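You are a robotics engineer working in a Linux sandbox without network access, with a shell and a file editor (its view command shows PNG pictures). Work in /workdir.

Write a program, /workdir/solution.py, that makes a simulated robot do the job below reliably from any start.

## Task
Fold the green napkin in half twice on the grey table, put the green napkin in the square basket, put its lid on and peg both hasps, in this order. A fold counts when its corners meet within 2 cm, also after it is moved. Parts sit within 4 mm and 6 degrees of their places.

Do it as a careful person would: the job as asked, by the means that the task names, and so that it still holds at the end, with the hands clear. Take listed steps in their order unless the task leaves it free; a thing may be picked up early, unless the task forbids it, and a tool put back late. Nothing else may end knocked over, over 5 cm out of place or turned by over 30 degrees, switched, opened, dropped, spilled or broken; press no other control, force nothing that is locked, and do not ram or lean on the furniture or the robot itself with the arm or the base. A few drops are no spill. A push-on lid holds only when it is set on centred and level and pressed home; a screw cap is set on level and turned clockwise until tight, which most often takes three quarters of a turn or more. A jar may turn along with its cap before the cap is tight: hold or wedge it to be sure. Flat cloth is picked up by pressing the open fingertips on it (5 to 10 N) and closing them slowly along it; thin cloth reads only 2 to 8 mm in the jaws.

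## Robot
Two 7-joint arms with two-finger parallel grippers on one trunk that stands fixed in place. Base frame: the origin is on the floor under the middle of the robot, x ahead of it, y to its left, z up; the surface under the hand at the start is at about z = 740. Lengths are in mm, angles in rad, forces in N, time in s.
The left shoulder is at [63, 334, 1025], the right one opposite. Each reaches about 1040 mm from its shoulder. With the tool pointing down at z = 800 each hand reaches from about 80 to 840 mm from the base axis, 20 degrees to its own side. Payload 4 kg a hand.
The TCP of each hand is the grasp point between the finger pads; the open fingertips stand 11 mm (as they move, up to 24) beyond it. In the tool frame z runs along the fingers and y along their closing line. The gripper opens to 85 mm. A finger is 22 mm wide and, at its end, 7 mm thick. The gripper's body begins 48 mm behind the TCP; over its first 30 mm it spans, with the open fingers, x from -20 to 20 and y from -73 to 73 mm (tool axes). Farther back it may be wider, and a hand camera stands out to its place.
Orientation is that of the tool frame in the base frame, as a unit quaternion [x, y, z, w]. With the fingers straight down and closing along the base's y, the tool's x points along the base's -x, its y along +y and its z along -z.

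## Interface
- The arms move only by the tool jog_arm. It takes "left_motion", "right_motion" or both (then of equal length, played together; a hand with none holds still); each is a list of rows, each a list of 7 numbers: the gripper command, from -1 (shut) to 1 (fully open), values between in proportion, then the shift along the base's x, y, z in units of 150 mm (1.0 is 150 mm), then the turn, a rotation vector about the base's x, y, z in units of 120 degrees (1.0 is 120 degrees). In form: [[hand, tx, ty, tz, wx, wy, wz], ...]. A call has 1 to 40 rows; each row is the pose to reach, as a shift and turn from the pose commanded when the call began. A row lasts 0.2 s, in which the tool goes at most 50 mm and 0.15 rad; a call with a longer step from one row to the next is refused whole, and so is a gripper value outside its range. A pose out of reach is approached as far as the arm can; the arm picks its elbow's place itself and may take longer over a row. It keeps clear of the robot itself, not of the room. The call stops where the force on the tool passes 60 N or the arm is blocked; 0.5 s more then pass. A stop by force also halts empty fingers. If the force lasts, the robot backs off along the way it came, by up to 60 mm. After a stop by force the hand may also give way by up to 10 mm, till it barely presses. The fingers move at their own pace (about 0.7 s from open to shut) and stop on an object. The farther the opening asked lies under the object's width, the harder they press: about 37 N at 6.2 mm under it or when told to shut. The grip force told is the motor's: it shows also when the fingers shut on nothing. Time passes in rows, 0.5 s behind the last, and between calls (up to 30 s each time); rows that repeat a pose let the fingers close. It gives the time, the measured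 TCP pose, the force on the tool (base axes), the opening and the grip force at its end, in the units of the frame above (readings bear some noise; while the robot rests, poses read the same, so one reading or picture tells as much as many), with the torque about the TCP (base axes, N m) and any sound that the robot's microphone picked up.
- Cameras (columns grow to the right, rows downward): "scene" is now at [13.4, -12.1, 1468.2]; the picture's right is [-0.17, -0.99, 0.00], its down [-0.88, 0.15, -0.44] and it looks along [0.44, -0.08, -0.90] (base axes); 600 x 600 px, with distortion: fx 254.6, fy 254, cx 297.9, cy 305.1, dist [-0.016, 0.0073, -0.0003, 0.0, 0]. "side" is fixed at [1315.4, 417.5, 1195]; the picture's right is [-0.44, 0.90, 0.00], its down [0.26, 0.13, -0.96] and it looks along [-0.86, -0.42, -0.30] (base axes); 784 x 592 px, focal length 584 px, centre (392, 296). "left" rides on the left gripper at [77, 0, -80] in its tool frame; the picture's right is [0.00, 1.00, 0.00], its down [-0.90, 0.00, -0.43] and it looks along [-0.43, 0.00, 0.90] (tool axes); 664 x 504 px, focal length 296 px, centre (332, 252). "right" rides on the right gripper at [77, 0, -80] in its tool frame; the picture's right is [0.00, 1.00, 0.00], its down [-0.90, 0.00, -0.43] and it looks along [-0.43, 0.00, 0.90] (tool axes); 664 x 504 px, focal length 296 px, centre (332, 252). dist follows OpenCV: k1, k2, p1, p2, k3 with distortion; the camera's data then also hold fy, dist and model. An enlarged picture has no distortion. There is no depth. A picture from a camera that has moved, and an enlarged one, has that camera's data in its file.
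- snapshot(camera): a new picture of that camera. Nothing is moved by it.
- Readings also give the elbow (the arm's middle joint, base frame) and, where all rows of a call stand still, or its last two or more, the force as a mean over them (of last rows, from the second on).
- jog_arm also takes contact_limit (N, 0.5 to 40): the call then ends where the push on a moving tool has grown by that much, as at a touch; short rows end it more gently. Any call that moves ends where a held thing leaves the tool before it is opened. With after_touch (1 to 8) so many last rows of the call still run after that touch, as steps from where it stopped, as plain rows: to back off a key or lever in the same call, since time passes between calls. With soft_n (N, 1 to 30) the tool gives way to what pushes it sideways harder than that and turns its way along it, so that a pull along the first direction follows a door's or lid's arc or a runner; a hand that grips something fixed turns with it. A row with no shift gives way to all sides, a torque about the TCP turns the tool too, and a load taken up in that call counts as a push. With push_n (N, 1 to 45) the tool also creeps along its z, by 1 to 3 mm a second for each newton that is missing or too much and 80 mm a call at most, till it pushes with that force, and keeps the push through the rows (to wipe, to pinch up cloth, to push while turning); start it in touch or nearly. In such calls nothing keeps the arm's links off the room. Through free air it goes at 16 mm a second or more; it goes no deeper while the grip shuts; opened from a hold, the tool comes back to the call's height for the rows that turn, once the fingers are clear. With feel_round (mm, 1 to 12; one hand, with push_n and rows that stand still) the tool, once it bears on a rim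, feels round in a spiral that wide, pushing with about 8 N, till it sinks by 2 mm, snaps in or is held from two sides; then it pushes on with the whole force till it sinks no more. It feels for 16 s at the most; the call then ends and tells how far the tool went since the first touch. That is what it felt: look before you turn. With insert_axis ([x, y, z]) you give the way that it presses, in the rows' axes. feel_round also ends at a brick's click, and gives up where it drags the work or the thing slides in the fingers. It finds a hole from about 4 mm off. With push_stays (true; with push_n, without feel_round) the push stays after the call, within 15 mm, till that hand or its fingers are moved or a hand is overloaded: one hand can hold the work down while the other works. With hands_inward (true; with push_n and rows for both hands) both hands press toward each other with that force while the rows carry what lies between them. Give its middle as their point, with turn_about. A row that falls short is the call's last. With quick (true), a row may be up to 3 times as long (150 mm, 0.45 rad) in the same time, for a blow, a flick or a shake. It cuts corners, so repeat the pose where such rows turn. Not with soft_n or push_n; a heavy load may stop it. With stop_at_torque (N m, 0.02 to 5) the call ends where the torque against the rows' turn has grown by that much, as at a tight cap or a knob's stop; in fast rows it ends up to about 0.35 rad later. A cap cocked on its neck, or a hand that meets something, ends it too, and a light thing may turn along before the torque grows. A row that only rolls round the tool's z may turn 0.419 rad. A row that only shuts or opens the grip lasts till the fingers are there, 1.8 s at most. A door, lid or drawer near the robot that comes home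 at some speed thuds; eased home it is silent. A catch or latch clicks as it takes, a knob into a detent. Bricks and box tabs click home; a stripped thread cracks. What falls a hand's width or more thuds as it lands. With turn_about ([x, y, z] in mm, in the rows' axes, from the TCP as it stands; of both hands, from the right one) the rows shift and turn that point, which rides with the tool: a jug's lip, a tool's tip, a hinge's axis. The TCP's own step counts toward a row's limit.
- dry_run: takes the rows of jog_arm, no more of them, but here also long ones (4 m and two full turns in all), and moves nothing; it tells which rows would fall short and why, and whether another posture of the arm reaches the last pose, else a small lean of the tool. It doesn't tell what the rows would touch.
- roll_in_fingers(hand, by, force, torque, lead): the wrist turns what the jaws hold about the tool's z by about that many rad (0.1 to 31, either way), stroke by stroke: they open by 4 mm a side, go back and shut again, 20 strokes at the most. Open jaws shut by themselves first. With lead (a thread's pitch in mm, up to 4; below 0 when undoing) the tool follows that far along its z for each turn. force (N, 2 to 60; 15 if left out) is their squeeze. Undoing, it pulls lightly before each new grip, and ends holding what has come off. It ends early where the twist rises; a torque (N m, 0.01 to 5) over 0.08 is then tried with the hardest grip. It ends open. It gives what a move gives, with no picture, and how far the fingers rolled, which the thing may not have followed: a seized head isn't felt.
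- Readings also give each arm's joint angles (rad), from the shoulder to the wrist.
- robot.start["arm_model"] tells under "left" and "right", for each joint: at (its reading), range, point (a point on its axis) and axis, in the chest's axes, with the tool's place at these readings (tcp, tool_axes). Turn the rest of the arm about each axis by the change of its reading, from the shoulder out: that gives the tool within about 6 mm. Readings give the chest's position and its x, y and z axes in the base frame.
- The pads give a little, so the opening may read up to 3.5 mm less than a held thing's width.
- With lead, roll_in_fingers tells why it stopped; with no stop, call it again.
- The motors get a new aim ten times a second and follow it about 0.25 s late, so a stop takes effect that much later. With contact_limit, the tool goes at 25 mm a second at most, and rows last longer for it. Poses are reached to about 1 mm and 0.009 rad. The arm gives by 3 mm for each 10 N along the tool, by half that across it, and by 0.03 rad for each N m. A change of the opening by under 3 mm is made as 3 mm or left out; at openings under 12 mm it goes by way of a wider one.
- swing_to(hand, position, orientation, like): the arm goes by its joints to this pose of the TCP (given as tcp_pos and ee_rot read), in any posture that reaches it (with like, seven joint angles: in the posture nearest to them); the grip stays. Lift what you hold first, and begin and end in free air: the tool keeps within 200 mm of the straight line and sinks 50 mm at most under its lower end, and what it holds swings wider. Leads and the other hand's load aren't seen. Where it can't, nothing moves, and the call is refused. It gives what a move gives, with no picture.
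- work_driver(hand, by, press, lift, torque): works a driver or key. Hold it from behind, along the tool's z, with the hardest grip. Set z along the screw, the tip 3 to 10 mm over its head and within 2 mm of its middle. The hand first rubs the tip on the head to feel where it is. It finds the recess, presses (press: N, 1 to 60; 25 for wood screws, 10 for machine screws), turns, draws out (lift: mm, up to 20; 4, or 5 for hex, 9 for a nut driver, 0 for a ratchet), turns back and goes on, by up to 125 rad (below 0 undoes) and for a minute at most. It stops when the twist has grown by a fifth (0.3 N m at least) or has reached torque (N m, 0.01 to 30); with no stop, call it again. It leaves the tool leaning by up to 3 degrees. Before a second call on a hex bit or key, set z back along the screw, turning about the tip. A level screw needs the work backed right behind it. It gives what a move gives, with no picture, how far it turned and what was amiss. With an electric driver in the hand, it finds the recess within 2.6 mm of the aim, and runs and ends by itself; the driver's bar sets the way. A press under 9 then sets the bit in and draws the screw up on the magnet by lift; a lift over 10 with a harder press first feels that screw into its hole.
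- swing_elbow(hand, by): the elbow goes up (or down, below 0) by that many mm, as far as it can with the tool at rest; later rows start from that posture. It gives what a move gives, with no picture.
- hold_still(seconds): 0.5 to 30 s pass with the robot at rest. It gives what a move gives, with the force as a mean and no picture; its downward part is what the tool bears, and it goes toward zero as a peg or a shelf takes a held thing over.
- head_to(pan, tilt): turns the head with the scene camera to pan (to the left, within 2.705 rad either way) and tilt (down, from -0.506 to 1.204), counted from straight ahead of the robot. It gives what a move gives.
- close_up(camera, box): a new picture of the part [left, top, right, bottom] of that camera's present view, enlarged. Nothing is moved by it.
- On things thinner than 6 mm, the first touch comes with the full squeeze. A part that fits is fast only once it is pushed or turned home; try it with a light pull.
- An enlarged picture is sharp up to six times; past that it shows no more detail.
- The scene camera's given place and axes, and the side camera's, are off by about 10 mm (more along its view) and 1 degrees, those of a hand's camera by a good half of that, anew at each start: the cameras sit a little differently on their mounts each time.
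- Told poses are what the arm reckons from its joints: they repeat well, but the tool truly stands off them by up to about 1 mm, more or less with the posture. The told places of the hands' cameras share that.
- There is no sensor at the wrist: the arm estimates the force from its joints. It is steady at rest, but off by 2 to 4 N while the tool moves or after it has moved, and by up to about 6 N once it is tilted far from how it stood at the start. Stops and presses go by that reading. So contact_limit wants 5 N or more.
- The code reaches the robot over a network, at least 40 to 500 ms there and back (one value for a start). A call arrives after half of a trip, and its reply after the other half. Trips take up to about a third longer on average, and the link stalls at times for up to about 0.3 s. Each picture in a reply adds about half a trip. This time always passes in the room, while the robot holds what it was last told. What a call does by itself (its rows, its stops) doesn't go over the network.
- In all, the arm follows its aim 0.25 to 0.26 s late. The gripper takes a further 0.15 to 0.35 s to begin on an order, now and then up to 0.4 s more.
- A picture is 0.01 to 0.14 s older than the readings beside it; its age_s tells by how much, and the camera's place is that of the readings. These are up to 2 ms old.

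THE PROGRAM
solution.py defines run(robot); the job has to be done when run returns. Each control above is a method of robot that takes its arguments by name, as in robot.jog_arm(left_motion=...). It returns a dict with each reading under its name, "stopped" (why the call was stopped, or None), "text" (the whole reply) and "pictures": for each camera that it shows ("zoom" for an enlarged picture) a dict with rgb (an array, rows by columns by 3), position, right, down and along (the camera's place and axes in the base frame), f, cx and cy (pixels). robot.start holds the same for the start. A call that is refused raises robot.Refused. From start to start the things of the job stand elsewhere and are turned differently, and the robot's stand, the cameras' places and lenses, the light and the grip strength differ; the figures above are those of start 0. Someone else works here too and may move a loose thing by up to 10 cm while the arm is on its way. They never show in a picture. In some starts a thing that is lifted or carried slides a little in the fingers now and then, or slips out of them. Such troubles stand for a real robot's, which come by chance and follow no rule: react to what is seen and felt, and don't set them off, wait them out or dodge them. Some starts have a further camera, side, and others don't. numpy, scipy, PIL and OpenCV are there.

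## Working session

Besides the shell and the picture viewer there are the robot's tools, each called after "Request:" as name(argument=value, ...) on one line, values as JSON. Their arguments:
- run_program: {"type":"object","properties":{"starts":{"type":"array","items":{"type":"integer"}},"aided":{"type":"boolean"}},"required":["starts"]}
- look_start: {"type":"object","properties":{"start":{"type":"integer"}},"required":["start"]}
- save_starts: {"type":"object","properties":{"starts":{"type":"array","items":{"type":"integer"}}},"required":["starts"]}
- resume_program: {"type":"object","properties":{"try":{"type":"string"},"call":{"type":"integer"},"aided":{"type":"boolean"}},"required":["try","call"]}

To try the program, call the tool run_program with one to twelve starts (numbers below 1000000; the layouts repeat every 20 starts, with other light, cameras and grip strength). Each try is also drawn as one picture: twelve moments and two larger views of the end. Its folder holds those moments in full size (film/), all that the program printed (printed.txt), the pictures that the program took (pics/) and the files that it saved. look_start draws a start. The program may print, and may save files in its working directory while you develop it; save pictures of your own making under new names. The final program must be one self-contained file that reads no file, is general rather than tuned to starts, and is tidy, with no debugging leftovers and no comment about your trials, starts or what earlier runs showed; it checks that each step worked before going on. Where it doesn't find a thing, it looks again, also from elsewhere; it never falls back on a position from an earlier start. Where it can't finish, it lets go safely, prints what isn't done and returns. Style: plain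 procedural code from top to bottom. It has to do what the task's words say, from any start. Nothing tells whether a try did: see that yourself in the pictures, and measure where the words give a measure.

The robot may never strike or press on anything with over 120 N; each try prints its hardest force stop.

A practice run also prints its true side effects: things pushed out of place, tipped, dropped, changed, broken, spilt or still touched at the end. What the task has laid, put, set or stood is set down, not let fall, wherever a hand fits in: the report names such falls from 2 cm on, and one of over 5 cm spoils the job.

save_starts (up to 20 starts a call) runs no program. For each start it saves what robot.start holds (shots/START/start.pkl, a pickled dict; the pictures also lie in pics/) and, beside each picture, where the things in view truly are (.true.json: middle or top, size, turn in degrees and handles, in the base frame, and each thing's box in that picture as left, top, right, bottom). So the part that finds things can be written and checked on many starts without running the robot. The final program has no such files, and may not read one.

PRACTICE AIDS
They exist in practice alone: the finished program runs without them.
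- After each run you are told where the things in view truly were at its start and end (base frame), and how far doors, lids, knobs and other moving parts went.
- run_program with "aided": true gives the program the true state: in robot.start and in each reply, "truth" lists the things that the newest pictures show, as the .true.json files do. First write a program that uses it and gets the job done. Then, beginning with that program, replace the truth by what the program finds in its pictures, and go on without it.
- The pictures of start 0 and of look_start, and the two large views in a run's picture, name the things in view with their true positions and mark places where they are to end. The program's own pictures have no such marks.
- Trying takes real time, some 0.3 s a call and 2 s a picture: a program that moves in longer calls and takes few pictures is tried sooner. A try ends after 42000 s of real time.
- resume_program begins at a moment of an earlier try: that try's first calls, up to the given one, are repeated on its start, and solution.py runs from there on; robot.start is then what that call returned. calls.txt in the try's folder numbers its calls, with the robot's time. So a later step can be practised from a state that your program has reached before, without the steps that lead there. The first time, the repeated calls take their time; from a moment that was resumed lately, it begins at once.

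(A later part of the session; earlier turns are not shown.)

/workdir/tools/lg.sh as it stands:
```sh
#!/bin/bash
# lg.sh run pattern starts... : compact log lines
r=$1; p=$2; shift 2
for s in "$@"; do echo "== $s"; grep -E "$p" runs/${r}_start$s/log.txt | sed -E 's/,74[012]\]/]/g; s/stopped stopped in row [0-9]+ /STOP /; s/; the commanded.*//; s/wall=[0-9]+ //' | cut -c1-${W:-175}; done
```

Request:
run_program(starts=[4,24,64,9,49,11,10,17,0,15,8,12], aided=true)

```text
start 4: the program ran to its end; ended at 352 s after 181 calls; force stops 0; side effects: none; picture: runs/065_start4/film.png
truly, at the start (base frame, mm): green napkin middle [530.0, -9.0, 758.0], its own corners [[501.0, 0.0, 741.0], [434.0, -81.0, 741.0], [612.0, -126.0, 741.0], [640.0, 124.0, 741.0]], 37% lying open; grey table top [635.0, -90.0, 740.0], turned -90.0 degrees; square basket top [572.0, -274.0, 745.0], turned -7.0 degrees; plaited basket middle [572.0, -274.0, 770.0], turned -7.0 degrees; plaited lid middle [464.0, 422.0, 759.0], turned -149.0 degrees; basket peg middle [333.0, -222.0, 760.0], turned -105.0 degrees; basket peg middle [326.0, -348.0, 760.0], turned -72.0 degrees; folded blue t-shirt middle [481.0, -555.0, 771.0], turned -89.0 degrees; folded blue t-shirt middle [480.0, -563.0, 750.0], turned -91.0 degrees
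truly, at the end (base frame, mm): green napkin middle [566.0, -271.0, 748.0], its own corners [[664.0, -200.0, 750.0], [648.0, -185.0, 750.0], [648.0, -185.0, 749.0], [647.0, -186.0, 748.0]], 27% lying open; grey table top [635.0, -90.0, 740.0], turned -90.0 degrees; square basket top [572.0, -274.0, 745.0], turned -7.0 degrees; plaited basket middle [572.0, -274.0, 770.0], turned -7.0 degrees; plaited lid middle [574.0, -274.0, 811.0], turned -7.0 degrees; basket peg middle [557.0, -408.0, 801.0], turned -138.0 degrees; basket peg middle [588.0, -141.0, 801.0], turned 127.0 degrees; folded blue t-shirt middle [481.0, -555.0, 771.0], turned -89.0 degrees; folded blue t-shirt middle [480.0, -563.0, 750.0], turned -91.0 degrees

start 24: the program ran to its end; ended at 593 s after 218 calls; force stops 0; side effects: none; picture: runs/065_start24/film.png
truly, at the start (base frame, mm): green napkin middle [530.0, -9.0, 758.0], its own corners [[501.0, 0.0, 741.0], [434.0, -81.0, 741.0], [612.0, -126.0, 741.0], [640.0, 124.0, 741.0]], 37% lying open; grey table top [635.0, -90.0, 740.0], turned -90.0 degrees; square basket top [572.0, -274.0, 745.0], turned -7.0 degrees; plaited basket middle [572.0, -274.0, 770.0], turned -7.0 degrees; plaited lid middle [464.0, 422.0, 759.0], turned -149.0 degrees; basket peg middle [333.0, -222.0, 760.0], turned -105.0 degrees; basket peg middle [326.0, -348.0, 760.0], turned -72.0 degrees; folded blue t-shirt middle [481.0, -555.0, 771.0], turned -89.0 degrees; folded blue t-shirt middle [480.0, -563.0, 750.0], turned -91.0 degrees
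truly, at the end (base frame, mm): green napkin middle [489.0, 101.0, 741.0], its own corners [[309.0, 275.0, 741.0], [662.0, 280.0, 741.0], [668.0, -70.0, 741.0], [320.0, -73.0, 750.0]], 99% lying open; grey table top [635.0, -90.0, 740.0], turned -90.0 degrees; square basket top [572.0, -274.0, 745.0], turned -7.0 degrees; plaited basket middle [572.0, -274.0, 770.0], turned -7.0 degrees; plaited lid middle [462.0, 428.0, 759.0], turned -90.0 degrees; basket peg middle [333.0, -222.0, 760.0], turned -105.0 degrees; basket peg middle [326.0, -348.0, 760.0], turned -72.0 degrees
Stopped: time. Not done: folding the napkin and putting it in the basket, putting the lid on, pegging the hasps.

start 64: the program ran to its end; ended at 587 s after 255 calls; force stops 0; side effects: none; picture: runs/065_start64/film.png
truly, at the start (base frame, mm): green napkin middle [530.0, -9.0, 758.0], its own corners [[501.0, 0.0, 741.0], [434.0, -81.0, 741.0], [612.0, -126.0, 741.0], [640.0, 124.0, 741.0]], 37% lying open; grey table top [635.0, -90.0, 740.0], turned -90.0 degrees; square basket top [572.0, -274.0, 745.0], turned -6.0 degrees; plaited basket middle [572.0, -274.0, 770.0], turned -6.0 degrees; plaited lid middle [464.0, 422.0, 759.0], turned -149.0 degrees; basket peg middle [333.0, -222.0, 760.0], turned -105.0 degrees; basket peg middle [326.0, -348.0, 760.0], turned -72.0 degrees; folded blue t-shirt middle [481.0, -555.0, 771.0], turned -89.0 degrees; folded blue t-shirt middle [480.0, -563.0, 750.0], turned -91.0 degrees
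truly, at the end (base frame, mm): green napkin middle [487.0, 78.0, 741.0], its own corners [[655.0, -85.0, 741.0], [629.0, 219.0, 741.0], [312.0, 252.0, 742.0], [316.0, -89.0, 753.0]], 95% lying open; grey table top [635.0, -90.0, 740.0], turned -90.0 degrees; square basket top [572.0, -274.0, 745.0], turned -6.0 degrees; plaited basket middle [572.0, -274.0, 770.0], turned -6.0 degrees; plaited lid middle [458.0, 429.0, 759.0], turned -90.0 degrees; basket peg middle [333.0, -222.0, 760.0], turned -105.0 degrees; basket peg middle [326.0, -348.0, 760.0], turned -72.0 degrees
Stopped: time. Not done: folding the napkin and putting it in the basket, putting the lid on, pegging the hasps.

start 9: the program ran to its end; ended at 599 s after 263 calls; force stops 0; side effects: none; picture: runs/065_start9/film.png
truly, at the start (base frame, mm): green napkin middle [568.0, 9.0, 759.0], its own corners [[525.0, 31.0, 741.0], [459.0, -59.0, 749.0], [600.0, -146.0, 741.0], [663.0, 107.0, 741.0]], 34% lying open; grey table top [635.0, -90.0, 740.0], turned -90.0 degrees; square basket top [577.0, -287.0, 745.0], turned -87.0 degrees; plaited basket middle [577.0, -287.0, 770.0], turned -87.0 degrees; plaited lid middle [487.0, 410.0, 759.0], turned -106.0 degrees; basket peg middle [343.0, -225.0, 760.0], turned -59.0 degrees; basket peg middle [358.0, -392.0, 760.0], turned -69.0 degrees; folded blue t-shirt middle [481.0, -555.0, 771.0], turned -89.0 degrees; folded blue t-shirt middle [480.0, -563.0, 750.0], turned -91.0 degrees
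truly, at the end (base frame, mm): green napkin middle [575.0, 33.0, 755.0], its own corners [[608.0, 137.0, 741.0], [362.0, 69.0, 741.0], [518.0, -49.0, 741.0], [757.0, -43.0, 741.0]], 49% lying open; grey table top [635.0, -90.0, 740.0], turned -90.0 degrees; square basket top [577.0, -287.0, 745.0], turned -87.0 degrees; plaited basket middle [577.0, -287.0, 770.0], turned -87.0 degrees; plaited lid middle [487.0, 410.0, 759.0], turned -106.0 degrees; basket peg middle [343.0, -225.0, 760.0], turned -59.0 degrees; basket peg middle [358.0, -392.0, 760.0], turned -69.0 degrees; folded blue t-shirt middle [481.0, -555.0, 771.0], turned -89.0 degrees; folded blue t-shirt middle [480.0, -563.0, 750.0], turned -91.0 degrees
Stopped: time. Not done: folding the napkin and putting it in the basket, putting the lid on, pegging the hasps.

start 49: the program ran to its end; ended at 642 s after 270 calls; force stops 0; side effects: none; picture: runs/065_start49/film.png
truly, at the start (base frame, mm): green napkin middle [568.0, 9.0, 759.0], its own corners [[525.0, 31.0, 741.0], [459.0, -59.0, 749.0], [600.0, -146.0, 741.0], [663.0, 107.0, 741.0]], 34% lying open; grey table top [635.0, -90.0, 740.0], turned -90.0 degrees; square basket top [577.0, -287.0, 745.0], turned -87.0 degrees; plaited basket middle [577.0, -287.0, 770.0], turned -87.0 degrees; plaited lid middle [487.0, 410.0, 759.0], turned -106.0 degrees; basket peg middle [343.0, -225.0, 760.0], turned -59.0 degrees; basket peg middle [358.0, -392.0, 760.0], turned -69.0 degrees; folded blue t-shirt middle [481.0, -555.0, 771.0], turned -89.0 degrees; folded blue t-shirt middle [480.0, -563.0, 750.0], turned -91.0 degrees
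truly, at the end (base frame, mm): green napkin middle [575.0, -287.0, 748.0], its own corners [[643.0, -186.0, 747.0], [643.0, -193.0, 748.0], [651.0, -196.0, 751.0], [641.0, -187.0, 746.0]], 27% lying open; grey table top [635.0, -90.0, 740.0], turned -90.0 degrees; square basket top [578.0, -288.0, 745.0], turned -84.0 degrees; plaited basket middle [578.0, -288.0, 770.0], turned -84.0 degrees; plaited lid middle [578.0, -289.0, 811.0], turned -83.0 degrees; basket peg middle [711.0, -272.0, 801.0], turned -161.0 degrees; basket peg middle [444.0, -303.0, 801.0], turned -56.0 degrees; folded blue t-shirt middle [481.0, -555.0, 771.0], turned -89.0 degrees; folded blue t-shirt middle [480.0, -563.0, 750.0], turned -91.0 degrees

start 11: the program ran to its end; ended at 689 s after 330 calls; force stops 0; side effects: none; picture: runs/065_start11/film.png
truly, at the start (base frame, mm): green napkin middle [510.0, 70.0, 760.0], its own corners [[474.0, 86.0, 741.0], [401.0, 12.0, 741.0], [566.0, -30.0, 746.0], [576.0, 137.0, 741.0]], 26% lying open; grey table top [585.0, -90.0, 740.0], turned -90.0 degrees; square basket top [527.0, -251.0, 745.0], turned 111.0 degrees; plaited basket middle [527.0, -251.0, 770.0], turned 111.0 degrees; plaited lid middle [437.0, 362.0, 759.0], turned 10.0 degrees; basket peg middle [292.0, -243.0, 760.0], turned -120.0 degrees; basket peg middle [286.0, -364.0, 760.0], turned -77.0 degrees; folded blue t-shirt middle [431.0, -555.0, 771.0], turned -89.0 degrees; folded blue t-shirt middle [430.0, -563.0, 750.0], turned -91.0 degrees
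truly, at the end (base frame, mm): green napkin middle [533.0, -252.0, 748.0], its own corners [[614.0, -166.0, 750.0], [577.0, -144.0, 755.0], [580.0, -144.0, 754.0], [579.0, -144.0, 753.0]], 27% lying open; grey table top [585.0, -90.0, 740.0], turned -90.0 degrees; square basket top [527.0, -251.0, 745.0], turned 111.0 degrees; plaited basket middle [527.0, -251.0, 770.0], turned 111.0 degrees; plaited lid middle [528.0, -251.0, 811.0], turned 110.0 degrees; basket peg middle [653.0, -204.0, 801.0], turned -128.0 degrees; basket peg middle [400.0, -298.0, 801.0], turned -61.0 degrees; folded blue t-shirt middle [431.0, -555.0, 771.0], turned -89.0 degrees; folded blue t-shirt middle [430.0, -563.0, 750.0], turned -91.0 degrees

start 10: the program ran to its end; ended at 900 s after 438 calls; force stops 0; side effects: none; picture: runs/065_start10/film.png
truly, at the start (base frame, mm): green napkin middle [570.0, 10.0, 757.0], its own corners [[535.0, 23.0, 741.0], [485.0, -81.0, 741.0], [668.0, -80.0, 741.0], [624.0, 110.0, 741.0]], 32% lying open; grey table top [635.0, -140.0, 740.0], turned -90.0 degrees; square basket top [564.0, -326.0, 745.0], turned -78.0 degrees; plaited basket middle [564.0, -326.0, 770.0], turned -78.0 degrees; plaited lid middle [449.0, 349.0, 759.0], turned 176.0 degrees; basket peg middle [340.0, -286.0, 760.0], turned -101.0 degrees; basket peg middle [325.0, -434.0, 760.0], turned -101.0 degrees; folded blue t-shirt middle [481.0, -605.0, 771.0], turned -89.0 degrees; folded blue t-shirt middle [480.0, -613.0, 750.0], turned -91.0 degrees
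truly, at the end (base frame, mm): green napkin middle [565.0, -348.0, 749.0], its own corners [[626.0, -241.0, 750.0], [627.0, -243.0, 749.0], [626.0, -243.0, 746.0], [633.0, -310.0, 770.0]], 26% lying open; grey table top [635.0, -140.0, 740.0], turned -90.0 degrees; square basket top [565.0, -346.0, 745.0], turned -81.0 degrees; plaited basket middle [565.0, -346.0, 770.0], turned -81.0 degrees; plaited lid middle [564.0, -347.0, 811.0], turned 99.0 degrees; basket peg middle [432.0, -368.0, 801.0], turned -111.0 degrees; basket peg middle [697.0, -325.0, 801.0], turned -157.0 degrees; small yellow t-shirt middle [843.0, -631.0, 772.0], its own corners (two of the hem, then the upper outer ends) [[764.0, -636.0, 741.0], [836.0, -627.0, 741.0], [892.0, -729.0, 741.0], [788.0, -554.0, 741.0]], the middle of its top edge [927.0, -653.0, 745.0], 20% lying open
Stopped: a peg would not go into its hasp. Not done: pegging the hasps.

start 17: the program ran to its end; ended at 594 s after 266 calls; force stops 1, the hardest at 60 N; side effects: none; picture: runs/065_start17/film.png
truly, at the start (base frame, mm): green napkin middle [473.0, 129.0, 761.0], its own corners [[438.0, 147.0, 741.0], [388.0, 34.0, 776.0], [543.0, -24.0, 741.0], [532.0, 216.0, 741.0]], 29% lying open; grey table top [535.0, -40.0, 740.0], turned -90.0 degrees; square basket top [477.0, -249.0, 745.0], turned -97.0 degrees; plaited basket middle [477.0, -249.0, 770.0], turned -97.0 degrees; plaited lid middle [398.0, 428.0, 759.0], turned 154.0 degrees; basket peg middle [222.0, -201.0, 760.0], turned -100.0 degrees; basket peg middle [221.0, -326.0, 760.0], turned -103.0 degrees; folded blue t-shirt middle [381.0, -505.0, 771.0], turned -89.0 degrees; folded blue t-shirt middle [380.0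, -513.0, 750.0], turned -91.0 degrees; small yellow t-shirt middle [743.0, -531.0, 772.0], its own corners (two of the hem, then the upper outer ends) [[664.0, -536.0, 741.0], [736.0, -527.0, 741.0], [792.0, -629.0, 741.0], [688.0, -454.0, 741.0]], the middle of its top edge [827.0, -553.0, 745.0], 20% lying open
truly, at the end (base frame, mm): green napkin middle [481.0, 74.0, 747.0], its own corners [[658.0, 0.0, 741.0], [592.0, 189.0, 741.0], [269.0, 154.0, 741.0], [534.0, 92.0, 758.0]], 45% lying open; grey table top [535.0, -40.0, 740.0], turned -90.0 degrees; square basket top [477.0, -249.0, 745.0], turned -97.0 degrees; plaited basket middle [477.0, -249.0, 770.0], turned -97.0 degrees; plaited lid middle [420.0, 429.0, 759.0], turned 90.0 degrees; basket peg middle [222.0, -201.0, 760.0], turned -100.0 degrees; basket peg middle [221.0, -326.0, 760.0], turned -103.0 degrees; folded blue t-shirt middle [381.0, -505.0, 771.0], turned -89.0 degrees; folded blue t-shirt middle [380.0, -513.0, 750.0], turned -91.0 degrees
Stopped: time. Not done: folding the napkin and putting it in the basket, putting the lid on, pegging the hasps.

start 0: the program ran to its end; ended at 574 s after 262 calls; force stops 0; side effects: none; picture: runs/065_start0/film.png
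truly, at the start (base frame, mm): green napkin middle [549.0, -29.0, 759.0], its own corners [[519.0, -17.0, 741.0], [460.0, -105.0, 741.0], [591.0, -159.0, 741.0], [664.0, 84.0, 741.0]], 33% lying open; grey table top [635.0, -140.0, 740.0], turned -90.0 degrees; square basket top [550.0, -334.0, 745.0], turned -77.0 degrees; plaited basket middle [550.0, -334.0, 770.0], turned -77.0 degrees; plaited lid middle [472.0, 316.0, 759.0], turned -21.0 degrees; basket peg middle [317.0, -258.0, 760.0], turned -106.0 degrees; basket peg middle [328.0, -425.0, 760.0], turned -88.0 degrees; folded blue t-shirt middle [481.0, -605.0, 771.0], turned -89.0 degrees; folded blue t-shirt middle [480.0, -613.0, 750.0], turned -91.0 degrees
truly, at the end (base frame, mm): green napkin middle [479.0, 22.0, 742.0], its own corners [[660.0, -144.0, 743.0], [306.0, -156.0, 741.0], [328.0, 195.0, 741.0], [631.0, 190.0, 751.0]], 95% lying open; grey table top [635.0, -140.0, 740.0], turned -90.0 degrees; square basket top [550.0, -334.0, 745.0], turned -77.0 degrees; plaited basket middle [550.0, -334.0, 770.0], turned -77.0 degrees; plaited lid middle [474.0, 355.0, 759.0], turned -90.0 degrees; basket peg middle [317.0, -258.0, 760.0], turned -106.0 degrees; basket peg middle [328.0, -425.0, 760.0], turned -88.0 degrees
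Stopped: time. Not done: folding the napkin and putting it in the basket, putting the lid on, pegging the hasps.

start 15: the program ran to its end; ended at 567 s after 270 calls; force stops 0; side effects: none; picture: runs/065_start15/film.png
truly, at the start (base frame, mm): green napkin middle [423.0, -6.0, 760.0], its own corners [[390.0, 26.0, 741.0], [313.0, -36.0, 741.0], [475.0, -99.0, 741.0], [523.0, 46.0, 741.0]], 31% lying open; grey table top [585.0, -90.0, 740.0], turned -90.0 degrees; square basket top [472.0, -259.0, 745.0], turned -10.0 degrees; plaited basket middle [472.0, -259.0, 770.0], turned -10.0 degrees; plaited lid middle [429.0, 356.0, 759.0], turned -162.0 degrees; basket peg middle [274.0, -224.0, 760.0], turned -123.0 degrees; basket peg middle [296.0, -369.0, 760.0], turned -88.0 degrees; folded blue t-shirt middle [431.0, -555.0, 771.0], turned -89.0 degrees; folded blue t-shirt middle [430.0, -563.0, 750.0], turned -91.0 degrees
truly, at the end (base frame, mm): green napkin middle [467.0, -271.0, 752.0], its own corners [[553.0, -187.0, 746.0], [548.0, -195.0, 752.0], [534.0, -182.0, 753.0], [553.0, -192.0, 747.0]], 22% lying open; grey table top [585.0, -90.0, 740.0], turned -90.0 degrees; square basket top [471.0, -258.0, 745.0], turned -9.0 degrees; plaited basket middle [471.0, -258.0, 770.0], turned -9.0 degrees; plaited lid middle [470.0, -257.0, 811.0], turned -9.0 degrees; basket peg middle [492.0, -125.0, 801.0], turned -120.0 degrees; basket peg middle [449.0, -391.0, 801.0], turned -87.0 degrees; folded blue t-shirt middle [431.0, -555.0, 771.0], turned -89.0 degrees

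start 8: the program ran to its end; ended at 701 s after 316 calls; force stops 0; side effects: none; picture: runs/065_start8/film.png
truly, at the start (base frame, mm): green napkin middle [423.0, 21.0, 760.0], its own corners [[402.0, 35.0, 741.0], [327.0, -40.0, 741.0], [480.0, -101.0, 741.0], [542.0, 140.0, 741.0]], 34% lying open; grey table top [585.0, -140.0, 740.0], turned -90.0 degrees; square basket top [498.0, -323.0, 745.0], turned -98.0 degrees; plaited basket middle [498.0, -323.0, 770.0], turned -98.0 degrees; plaited lid middle [414.0, 309.0, 759.0], turned 168.0 degrees; basket peg middle [292.0, -280.0, 760.0], turned -106.0 degrees; basket peg middle [281.0, -406.0, 760.0], turned -83.0 degrees; folded blue t-shirt middle [431.0, -605.0, 771.0], turned -89.0 degrees; folded blue t-shirt middle [430.0, -613.0, 750.0], turned -91.0 degrees
truly, at the end (base frame, mm): green napkin middle [485.0, -324.0, 748.0], its own corners [[560.0, -230.0, 746.0], [554.0, -232.0, 746.0], [586.0, -268.0, 746.0], [560.0, -230.0, 747.0]], 27% lying open; grey table top [585.0, -140.0, 740.0], turned -90.0 degrees; square basket top [497.0, -323.0, 745.0], turned -98.0 degrees; plaited basket middle [497.0, -323.0, 770.0], turned -98.0 degrees; plaited lid middle [497.0, -323.0, 811.0], turned 82.0 degrees; basket peg middle [631.0, -342.0, 801.0], turned -116.0 degrees; basket peg middle [364.0, -304.0, 801.0], turned -57.0 degrees; folded blue t-shirt middle [431.0, -605.0, 771.0], turned -89.0 degrees; folded blue t-shirt middle [430.0, -613.0, 750.0], turned -91.0 degrees

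start 12: the program ran to its end; ended at 586 s after 232 calls; force stops 0; side effects: none; picture: runs/065_start12/film.png
truly, at the start (base frame, mm): green napkin middle [551.0, 123.0, 760.0], its own corners [[523.0, 160.0, 741.0], [444.0, 95.0, 741.0], [570.0, -26.0, 741.0], [627.0, 196.0, 741.0]], 31% lying open; grey table top [685.0, -40.0, 740.0], turned -90.0 degrees; square basket top [615.0, -208.0, 745.0], turned -103.0 degrees; plaited basket middle [615.0, -208.0, 770.0], turned -103.0 degrees; plaited lid middle [530.0, 414.0, 759.0], turned 172.0 degrees; basket peg middle [407.0, -184.0, 760.0], turned -91.0 degrees; basket peg middle [406.0, -340.0, 760.0], turned -95.0 degrees; folded blue t-shirt middle [531.0, -505.0, 771.0], turned -89.0 degrees; folded blue t-shirt middle [530.0, -513.0, 750.0], turned -91.0 degrees
truly, at the end (base frame, mm): green napkin middle [546.0, 158.0, 741.0], its own corners [[391.0, -39.0, 742.0], [741.0, 3.0, 741.0], [703.0, 351.0, 745.0], [392.0, 282.0, 742.0]], 99% lying open; grey table top [685.0, -40.0, 740.0], turned -90.0 degrees; square basket top [615.0, -208.0, 745.0], turned -103.0 degrees; plaited basket middle [615.0, -208.0, 770.0], turned -103.0 degrees; plaited lid middle [520.0, 479.0, 759.0], turned 90.0 degrees; basket peg middle [407.0, -184.0, 760.0], turned -91.0 degrees; basket peg middle [406.0, -340.0, 760.0], turned -95.0 degrees
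Stopped: time. Not done: folding the napkin and putting it in the basket, putting the lid on, pegging the hasps.
```

```bash
cd /workdir && W=190 tools/lg.sh 065 "PACKET|SCOOP|FOLD1|FAILED|DONE|DROPPED|INTRU" 4 24 64 9 49 11 10 17 0 15 8 12
```

```text
== 4
 185 FOLD1 under [691,274] off [-2,0] beyond [2,2] contrast 0.10 T [[694,-87],[695,-83,743],[692,273,744],[688,268]] top26
 204 PACKET share 1.02 contrast 0.11 top [700,280] lie -0.01 tip -2 beyond [5,1] MEET 21/21 D[686,270] CBA [4,7,1] [7,8,1] [19,8,4]
 218 SCOOP r [612.5,141.1,766.1] F[-2,-3,7] w11.2 g28 q7 -0.8
 232 PACKET share 1.03 contrast 0.12 top [659,-200] lie -0.02 tip 1 beyond [5,15] MEET 23/23 D[646,-186,748] CBA [1,1,1] [1,1,2] [18,-14,2]
 232 DONE folding the napkin and putting it in the basket t=232
 281 DONE putting the lid on t=281
 297 DROPPED
 350 DONE pegging the hasps t=350
== 24
 226 FOLD1 under [693,272] off [-2,0] beyond [3,1] contrast 0.08 T [[695,-88],[697,-85,744],[696,271,743],[694,267]] top26
 249 PACKET share 1.01 contrast 0.10 top [692,288] lie 0.03 tip -0 beyond [6,0] MEET 16/16 D[684,277] CBA [2,4,0] [2,9,2] [12,10,5]
 265 SCOOP r [611.6,146.9,766.1] F[0,-3,7] w11.6 g24 q7 -0.7
 282 PACKET share 1.01 contrast 0.07 top [656,-170] lie 0.00 tip -17 beyond [-11,-11] MEET 85/85 D[643,-183,749] CBA [1,1,2] [2,-69,9] [12,-83,0]
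 589 FAILED time
== 64
 194 FOLD1 under [694,272] off [0,-1] beyond [1,2] contrast 0.11 T [[692,-89],[695,-85,744],[696,271,746],[692,264,744]] top29
 212 PACKET share 1.01 contrast 0.12 top [696,285] lie -0.00 tip -1 beyond [5,0] MEET 20/20 D[689,268] CBA [4,8,0] [2,15,1] [12,16,4]
 227 SCOOP r [610.1,146.4,766.4] F[1,-3,6] w9.4 g41 q7 -0.7
 243 PACKET share 1.05 contrast 0.05 top [662,-200] lie -0.12 tip -11 beyond [17,5] MEET 42/42 D[649,-194,748] CBA [3,-2,1] [2,0,2] [31,-28,-1]
 412 FOLD1 under [692,270] off [-1,-1] beyond [3,6] contrast 0.12 T [[689,272],[689,-78],[695,-84],[694,270,747]] top25
 431 PACKET share 1.02 contrast 0.12 top [696,279] lie 0.01 tip -4 beyond [6,13] MEET 20/19 D[687,274] CBA [6,0,1] [4,16,0] [13,-1,4]
 445 SCOOP r [609.0,147.5,765.5] F[0,-3,8] w2.3 g40 q7 -0.7
 454 PACKET share 0.97 contrast 0.09 top [707,300] lie -0.03 tip -11 beyond [-2,-3] MEET 32/32 D[692,288] CBA [5,-1,1] [6,6,2] [11,-26,4]
 584 FAILED time
== 9
 244 FOLD1 under [651,231] off [-3,3] beyond [1,2] contrast 0.10 T [[655,-125],[655,-124,743],[654,232,747],[649,228,745]] top25
 262 PACKET share 0.98 contrast 0.12 top [649,244] lie 0.03 tip -3 beyond [5,1] MEET 15/14 D[647,231] CBA [5,4,0] [-2,13,1] [9,11,4]
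 277 SCOOP r [571.6,104.9,766.2] F[1,-3,8] w11.9 g22 q7 -0.8
 292 PACKET share 1.03 contrast 0.13 top [657,-203] lie 0.10 tip 1 beyond [6,19] MEET 28/28 D[641,-193,751] CBA [3,2,1] [-4,4,2] [19,-13,-1]
 507 FOLD1 under [653,228] off [-1,2] beyond [2,4] contrast 0.11 T [[650,227],[653,-124],[657,-127,745],[656,228]] top25
 525 PACKET share 1.00 contrast 0.12 top [646,243] lie 0.07 tip -1 beyond [6,14] MEET 27/27 D[649,229] CBA [5,2,0] [-1,27,0] [7,11,3]
 540 SCOOP r [576.9,104.9,766.0] F[1,-6,7] w13.0 g25 q7 -0.8
 556 PACKET share 1.03 contrast 0.10 top [652,-169] lie 0.10 tip -12 beyond [-3,2] MEET 39/38 D[646,-188,746] CBA [5,2,0] [-5,18,8] [7,-19,3]
 596 FAILED time
== 49
 156 FOLD1 under [650,232] off [-2,1] beyond [3,1] contrast 0.11 T [[652,-128],[651,-121,744],[650,233],[651,224]] top26
 176 PACKET share 1.00 contrast 0.12 top [660,233] lie -0.03 tip -1 beyond [3,1] MEET 16/16 D[649,225] CBA [-2,10,0] [2,8,0] [14,8,1]
 190 SCOOP r [573.2,98.6,765.6] F[2,-1,7] w3.6 g7 q7 -0.8
 207 PACKET share 1.02 contrast 0.06 top [661,-195] lie 0.06 tip -16 beyond [8,4] MEET 40/40 D[646,-192,747] CBA [-2,0,1] [-1,0,2] [23,-30,1]
 396 FOLD1 under [653,229] off [0,0] beyond [2,3] contrast 0.11 T [[656,228],[654,-128,743],[654,-125],[652,229]] top26
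 415 PACKET share 0.98 contrast 0.12 top [658,237] lie -0.01 tip -4 beyond [5,2] MEET 15/15 D[648,233] CBA [5,-1,0] [3,6,0] [15,0,2]
 430 SCOOP r [571.6,100.1,766.1] F[2,-3,7] w14.5 g24 q7 -0.8
 445 PACKET share 1.00 contrast 0.13 top [651,-199] lie 0.11 tip -0 beyond [4,11] MEET 15/14 D[645,-190,746] CBA [2,0,1] [1,-6,2] [9,-11,5]
 445 DONE folding the napkin and putting it in the basket t=445
 516 DONE putting the lid on t=516
 536 DROPPED
 638 DONE pegging the hasps t=638
== 11
 553 FOLD1 under [588,293] off [-1,1] beyond [2,2] contrast 0.11 T [[587,-66],[590,-62,746],[588,293,752],[589,287,747]] top29
 570 PACKET share 0.99 contrast 0.12 top [586,303] lie 0.01 tip -3 beyond [4,0] MEET 12/11 D[585,292] CBA [-2,7,1] [-6,9,2] [3,9,7]
 583 SCOOP r [503.4,162.1,766.1] F[2,-4,8] w12.0 g21 q7 -0.8
 598 PACKET share 1.05 contrast 0.05 top [592,-142] lie 0.28 tip -10 beyond [15,4] MEET 43/43 D[579,-144,753] CBA [1,0,1] [-2,1,2] [28,-30,-3]
 598 DONE folding the napkin and putting it in the basket t=598
 647 DONE putting the lid on t=647
 686 DONE pegging the hasps t=686
== 10
 186 FOLD1 under [599,206] off [-2,0] beyond [3,2] contrast 0.11 T [[601,-149],[602,-147,743],[601,208,746],[599,205,744]] top28
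 205 PACKET share 0.99 contrast 0.13 top [608,210] lie -0.02 tip -2 beyond [4,1] MEET 13/12 D[599,206] CBA [2,4,0] [2,7,1] [11,5,4]
 217 SCOOP r [521.6,77.2,765.4] F[1,2,9] w6.4 g18 q7 -0.9
 233 PACKET share 1.06 contrast 0.05 top [626,-230] lie 0.17 tip -9 beyond [19,7] MEET 44/44 D[614,-225,747] CBA [2,-2,1] [1,-2,2] [31,-31,0]
 564 FOLD1 under [601,203] off [0,0] beyond [3,4] contrast 0.11 T [[604,-150,747],[601,203,750],[600,207],[600,-147,745]] top27
 582 PACKET share 1.00 contrast 0.12 top [608,209] lie 0.00 tip -5 beyond [6,13] MEET 24/24 D[599,208] CBA [2,-1,1] [1,16,0] [11,-6,0]
 596 SCOOP r [517.1,78.3,765.3] F[3,1,7] w11.6 g28 q7 -0.8
 610 PACKET share 1.00 contrast 0.09 top [599,-224] lie 0.25 tip -0 beyond [21,2] MEET 73/70 D[618,-220,746] CBA [1,-1,3] [0,2,4] [-7,-67,24]
 610 DONE folding the napkin and putting it in the basket t=610
 682 DONE putting the lid on t=682
 700 DROPPED
 897 FAILED a peg would not go into its hasp
== 17
 265 FOLD1 under [597,270] off [-1,2] beyond [3,4] contrast 0.11 T [[596,-80,746],[599,274],[596,277],[593,-76,744]] top26
 286 PACKET share 0.97 contrast 0.13 top [596,272] lie 0.00 tip -0 beyond [3,6] MEET 11/11 D[596,277] CBA [3,-2,0] [0,4,3] [2,-7,4]
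 300 SCOOP r [514.8,137.9,765.5] F[0,-3,9] w10.3 g38 q7 -0.8
 314 PACKET share 0.97 contrast 0.14 top [553,-183] lie -0.05 tip 7 beyond [8,21] MEET 20/20 D[564,-165,746] CBA [0,0,1] [-6,2,4] [-13,-15,5]
 500 FOLD1 under [598,273] off [0,1] beyond [1,1] contrast 0.11 T [[598,278,747],[597,275,745],[598,-81],[593,-75]] top29
 522 PACKET share 0.95 contrast 0.13 top [595,282] lie 0.00 tip -2 beyond [4,2] MEET 17/16 D[596,277] CBA [1,4,1] [-11,11,6] [3,8,5]
 537 SCOOP r [510.6,147.4,765.5] F[0,-3,7] w9.9 g38 q7 -0.8
 552 PACKET share 1.03 contrast 0.13 top [566,-180] lie -0.03 tip -0 beyond [5,24] MEET 40/39 D[555,-160,748] CBA [2,1,1] [-13,2,11] [19,-21,-1]
 591 FAILED time
== 0
 245 FOLD1 under [586,200] off [-3,1] beyond [3,1] contrast 0.11 T [[582,-162],[588,-155,743],[583,199,745],[587,195,745]] top27
 264 PACKET share 0.99 contrast 0.12 top [594,203] lie -0.04 tip -3 beyond [3,1] MEET 18/17 D[586,197] CBA [-5,4,0] [0,7,0] [12,5,6]
 277 SCOOP r [504.2,67.8,765.7] F[0,-5,7] w10.3 g34 q7 -0.9
 292 PACKET share 1.05 contrast 0.12 top [619,-240] lie 0.26 tip -0 beyond [7,25] MEET 35/35 D[594,-225,748] CBA [0,0,1] [7,2,2] [27,-23,2]
 571 FAILED time
== 15
 166 FOLD1 under [607,287] off [0,1] beyond [1,2] contrast 0.10 T [[604,-68],[608,-67,746],[607,288,744],[605,280]] top27
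 186 PACKET share 0.97 contrast 0.13 top [605,299] lie 0.00 tip -5 beyond [2,0] MEET 18/18 D[604,281] CBA [3,8,0] [-7,17,0] [0,14,4]
 200 SCOOP r [521.6,160.0,765.6] F[-1,-2,6] w10.5 g32 q7 -0.8
 214 PACKET share 1.08 contrast 0.05 top [586,-183] lie -0.21 tip -11 beyond [17,1] MEET 57/57 D[574,-184,746] CBA [1,1,7] [-8,4,7] [26,-41,3]
 422 FOLD1 under [603,284] off [-3,3] beyond [4,6] contrast 0.11 T [[605,286],[607,-68],[603,-71],[607,281]] top26
 442 PACKET share 0.98 contrast 0.12 top [603,297] lie 0.05 tip -2 beyond [5,12] MEET 28/28 D[604,287] CBA [2,-3,1] [-11,22,5] [5,8,3]
 454 SCOOP r [519.5,165.0,765.1] F[0,-2,8] w3.9 g8 q7 -0.7
 470 PACKET share 0.90 contrast 0.13 top [546,-197] lie 0.02 tip 5 beyond [8,17] MEET 23/22 D[554,-188,746] CBA [-1,-5,1] [-20,6,7] [-6,-8,6]
 470 DONE folding the napkin and putting it in the basket t=470
 523 DONE putting the lid on t=523
 563 DONE pegging the hasps t=563
== 8
 157 FOLD1 under [626,201] off [0,1] beyond [3,5] contrast 0.10 T [[628,203],[630,-152],[630,-154],[626,200,744]] top27
 179 PACKET share 0.97 contrast 0.12 top [633,211] lie -0.01 tip 0 beyond [6,10] MEET 19/19 D[628,203] CBA [-1,-1,0] [0,18,1] [10,5,2]
 194 SCOOP r [542.6,82.6,766.0] F[0,-5,6] w13.2 g35 q7 -0.7
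 208 PACKET share 1.04 contrast 0.05 top [603,-238] lie -0.12 tip -17 beyond [-1,-2] MEET 46/46 D[588,-238,746] CBA [-6,-19,2] [8,-14,4] [17,-42,1]
 350 FOLD1 under [626,201] off [0,0] beyond [3,3] contrast 0.11 T [[626,200],[629,-153],[630,-155],[628,201,745]] top23
 372 PACKET share 0.97 contrast 0.12 top [633,209] lie 0.01 tip -1 beyond [6,14] MEET 20/20 D[626,201] CBA [2,2,1] [1,19,3] [14,4,1]
 385 SCOOP r [542.7,80.1,764.9] F[-1,-3,8] w2.8 g38 q7 -0.6
 400 PACKET share 1.04 contrast 0.04 top [623,-231] lie -0.21 tip -31 beyond [-9,-23] MEET 37/37 D[602,-251,746] CBA [-1,-22,3] [7,-17,6] [14,-34,1]
 550 FOLD1 under [626,206] off [0,2] beyond [4,2] contrast 0.11 T [[626,207],[622,205],[624,-150,743],[626,-146,747]] top26
 570 PACKET share 0.99 contrast 0.12 top [633,208] lie -0.05 tip -4 beyond [5,4] MEET 18/17 D[619,208] CBA [3,2,1] [6,2,1] [16,-5,4]
 583 SCOOP r [543.1,76.5,765.9] F[-1,-1,6] w8.4 g31 q7 -0.7
 598 PACKET share 1.05 contrast 0.07 top [589,-227] lie -0.02 tip -31 beyond [-3,-3] MEET 48/48 D[555,-232,746] CBA [5,2,0] [6,2,1] [32,-35,0]
 598 DONE folding the napkin and putting it in the basket t=598
 653 DONE putting the lid on t=653
 697 DONE pegging the hasps t=697
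== 12
 582 FAILED time
```

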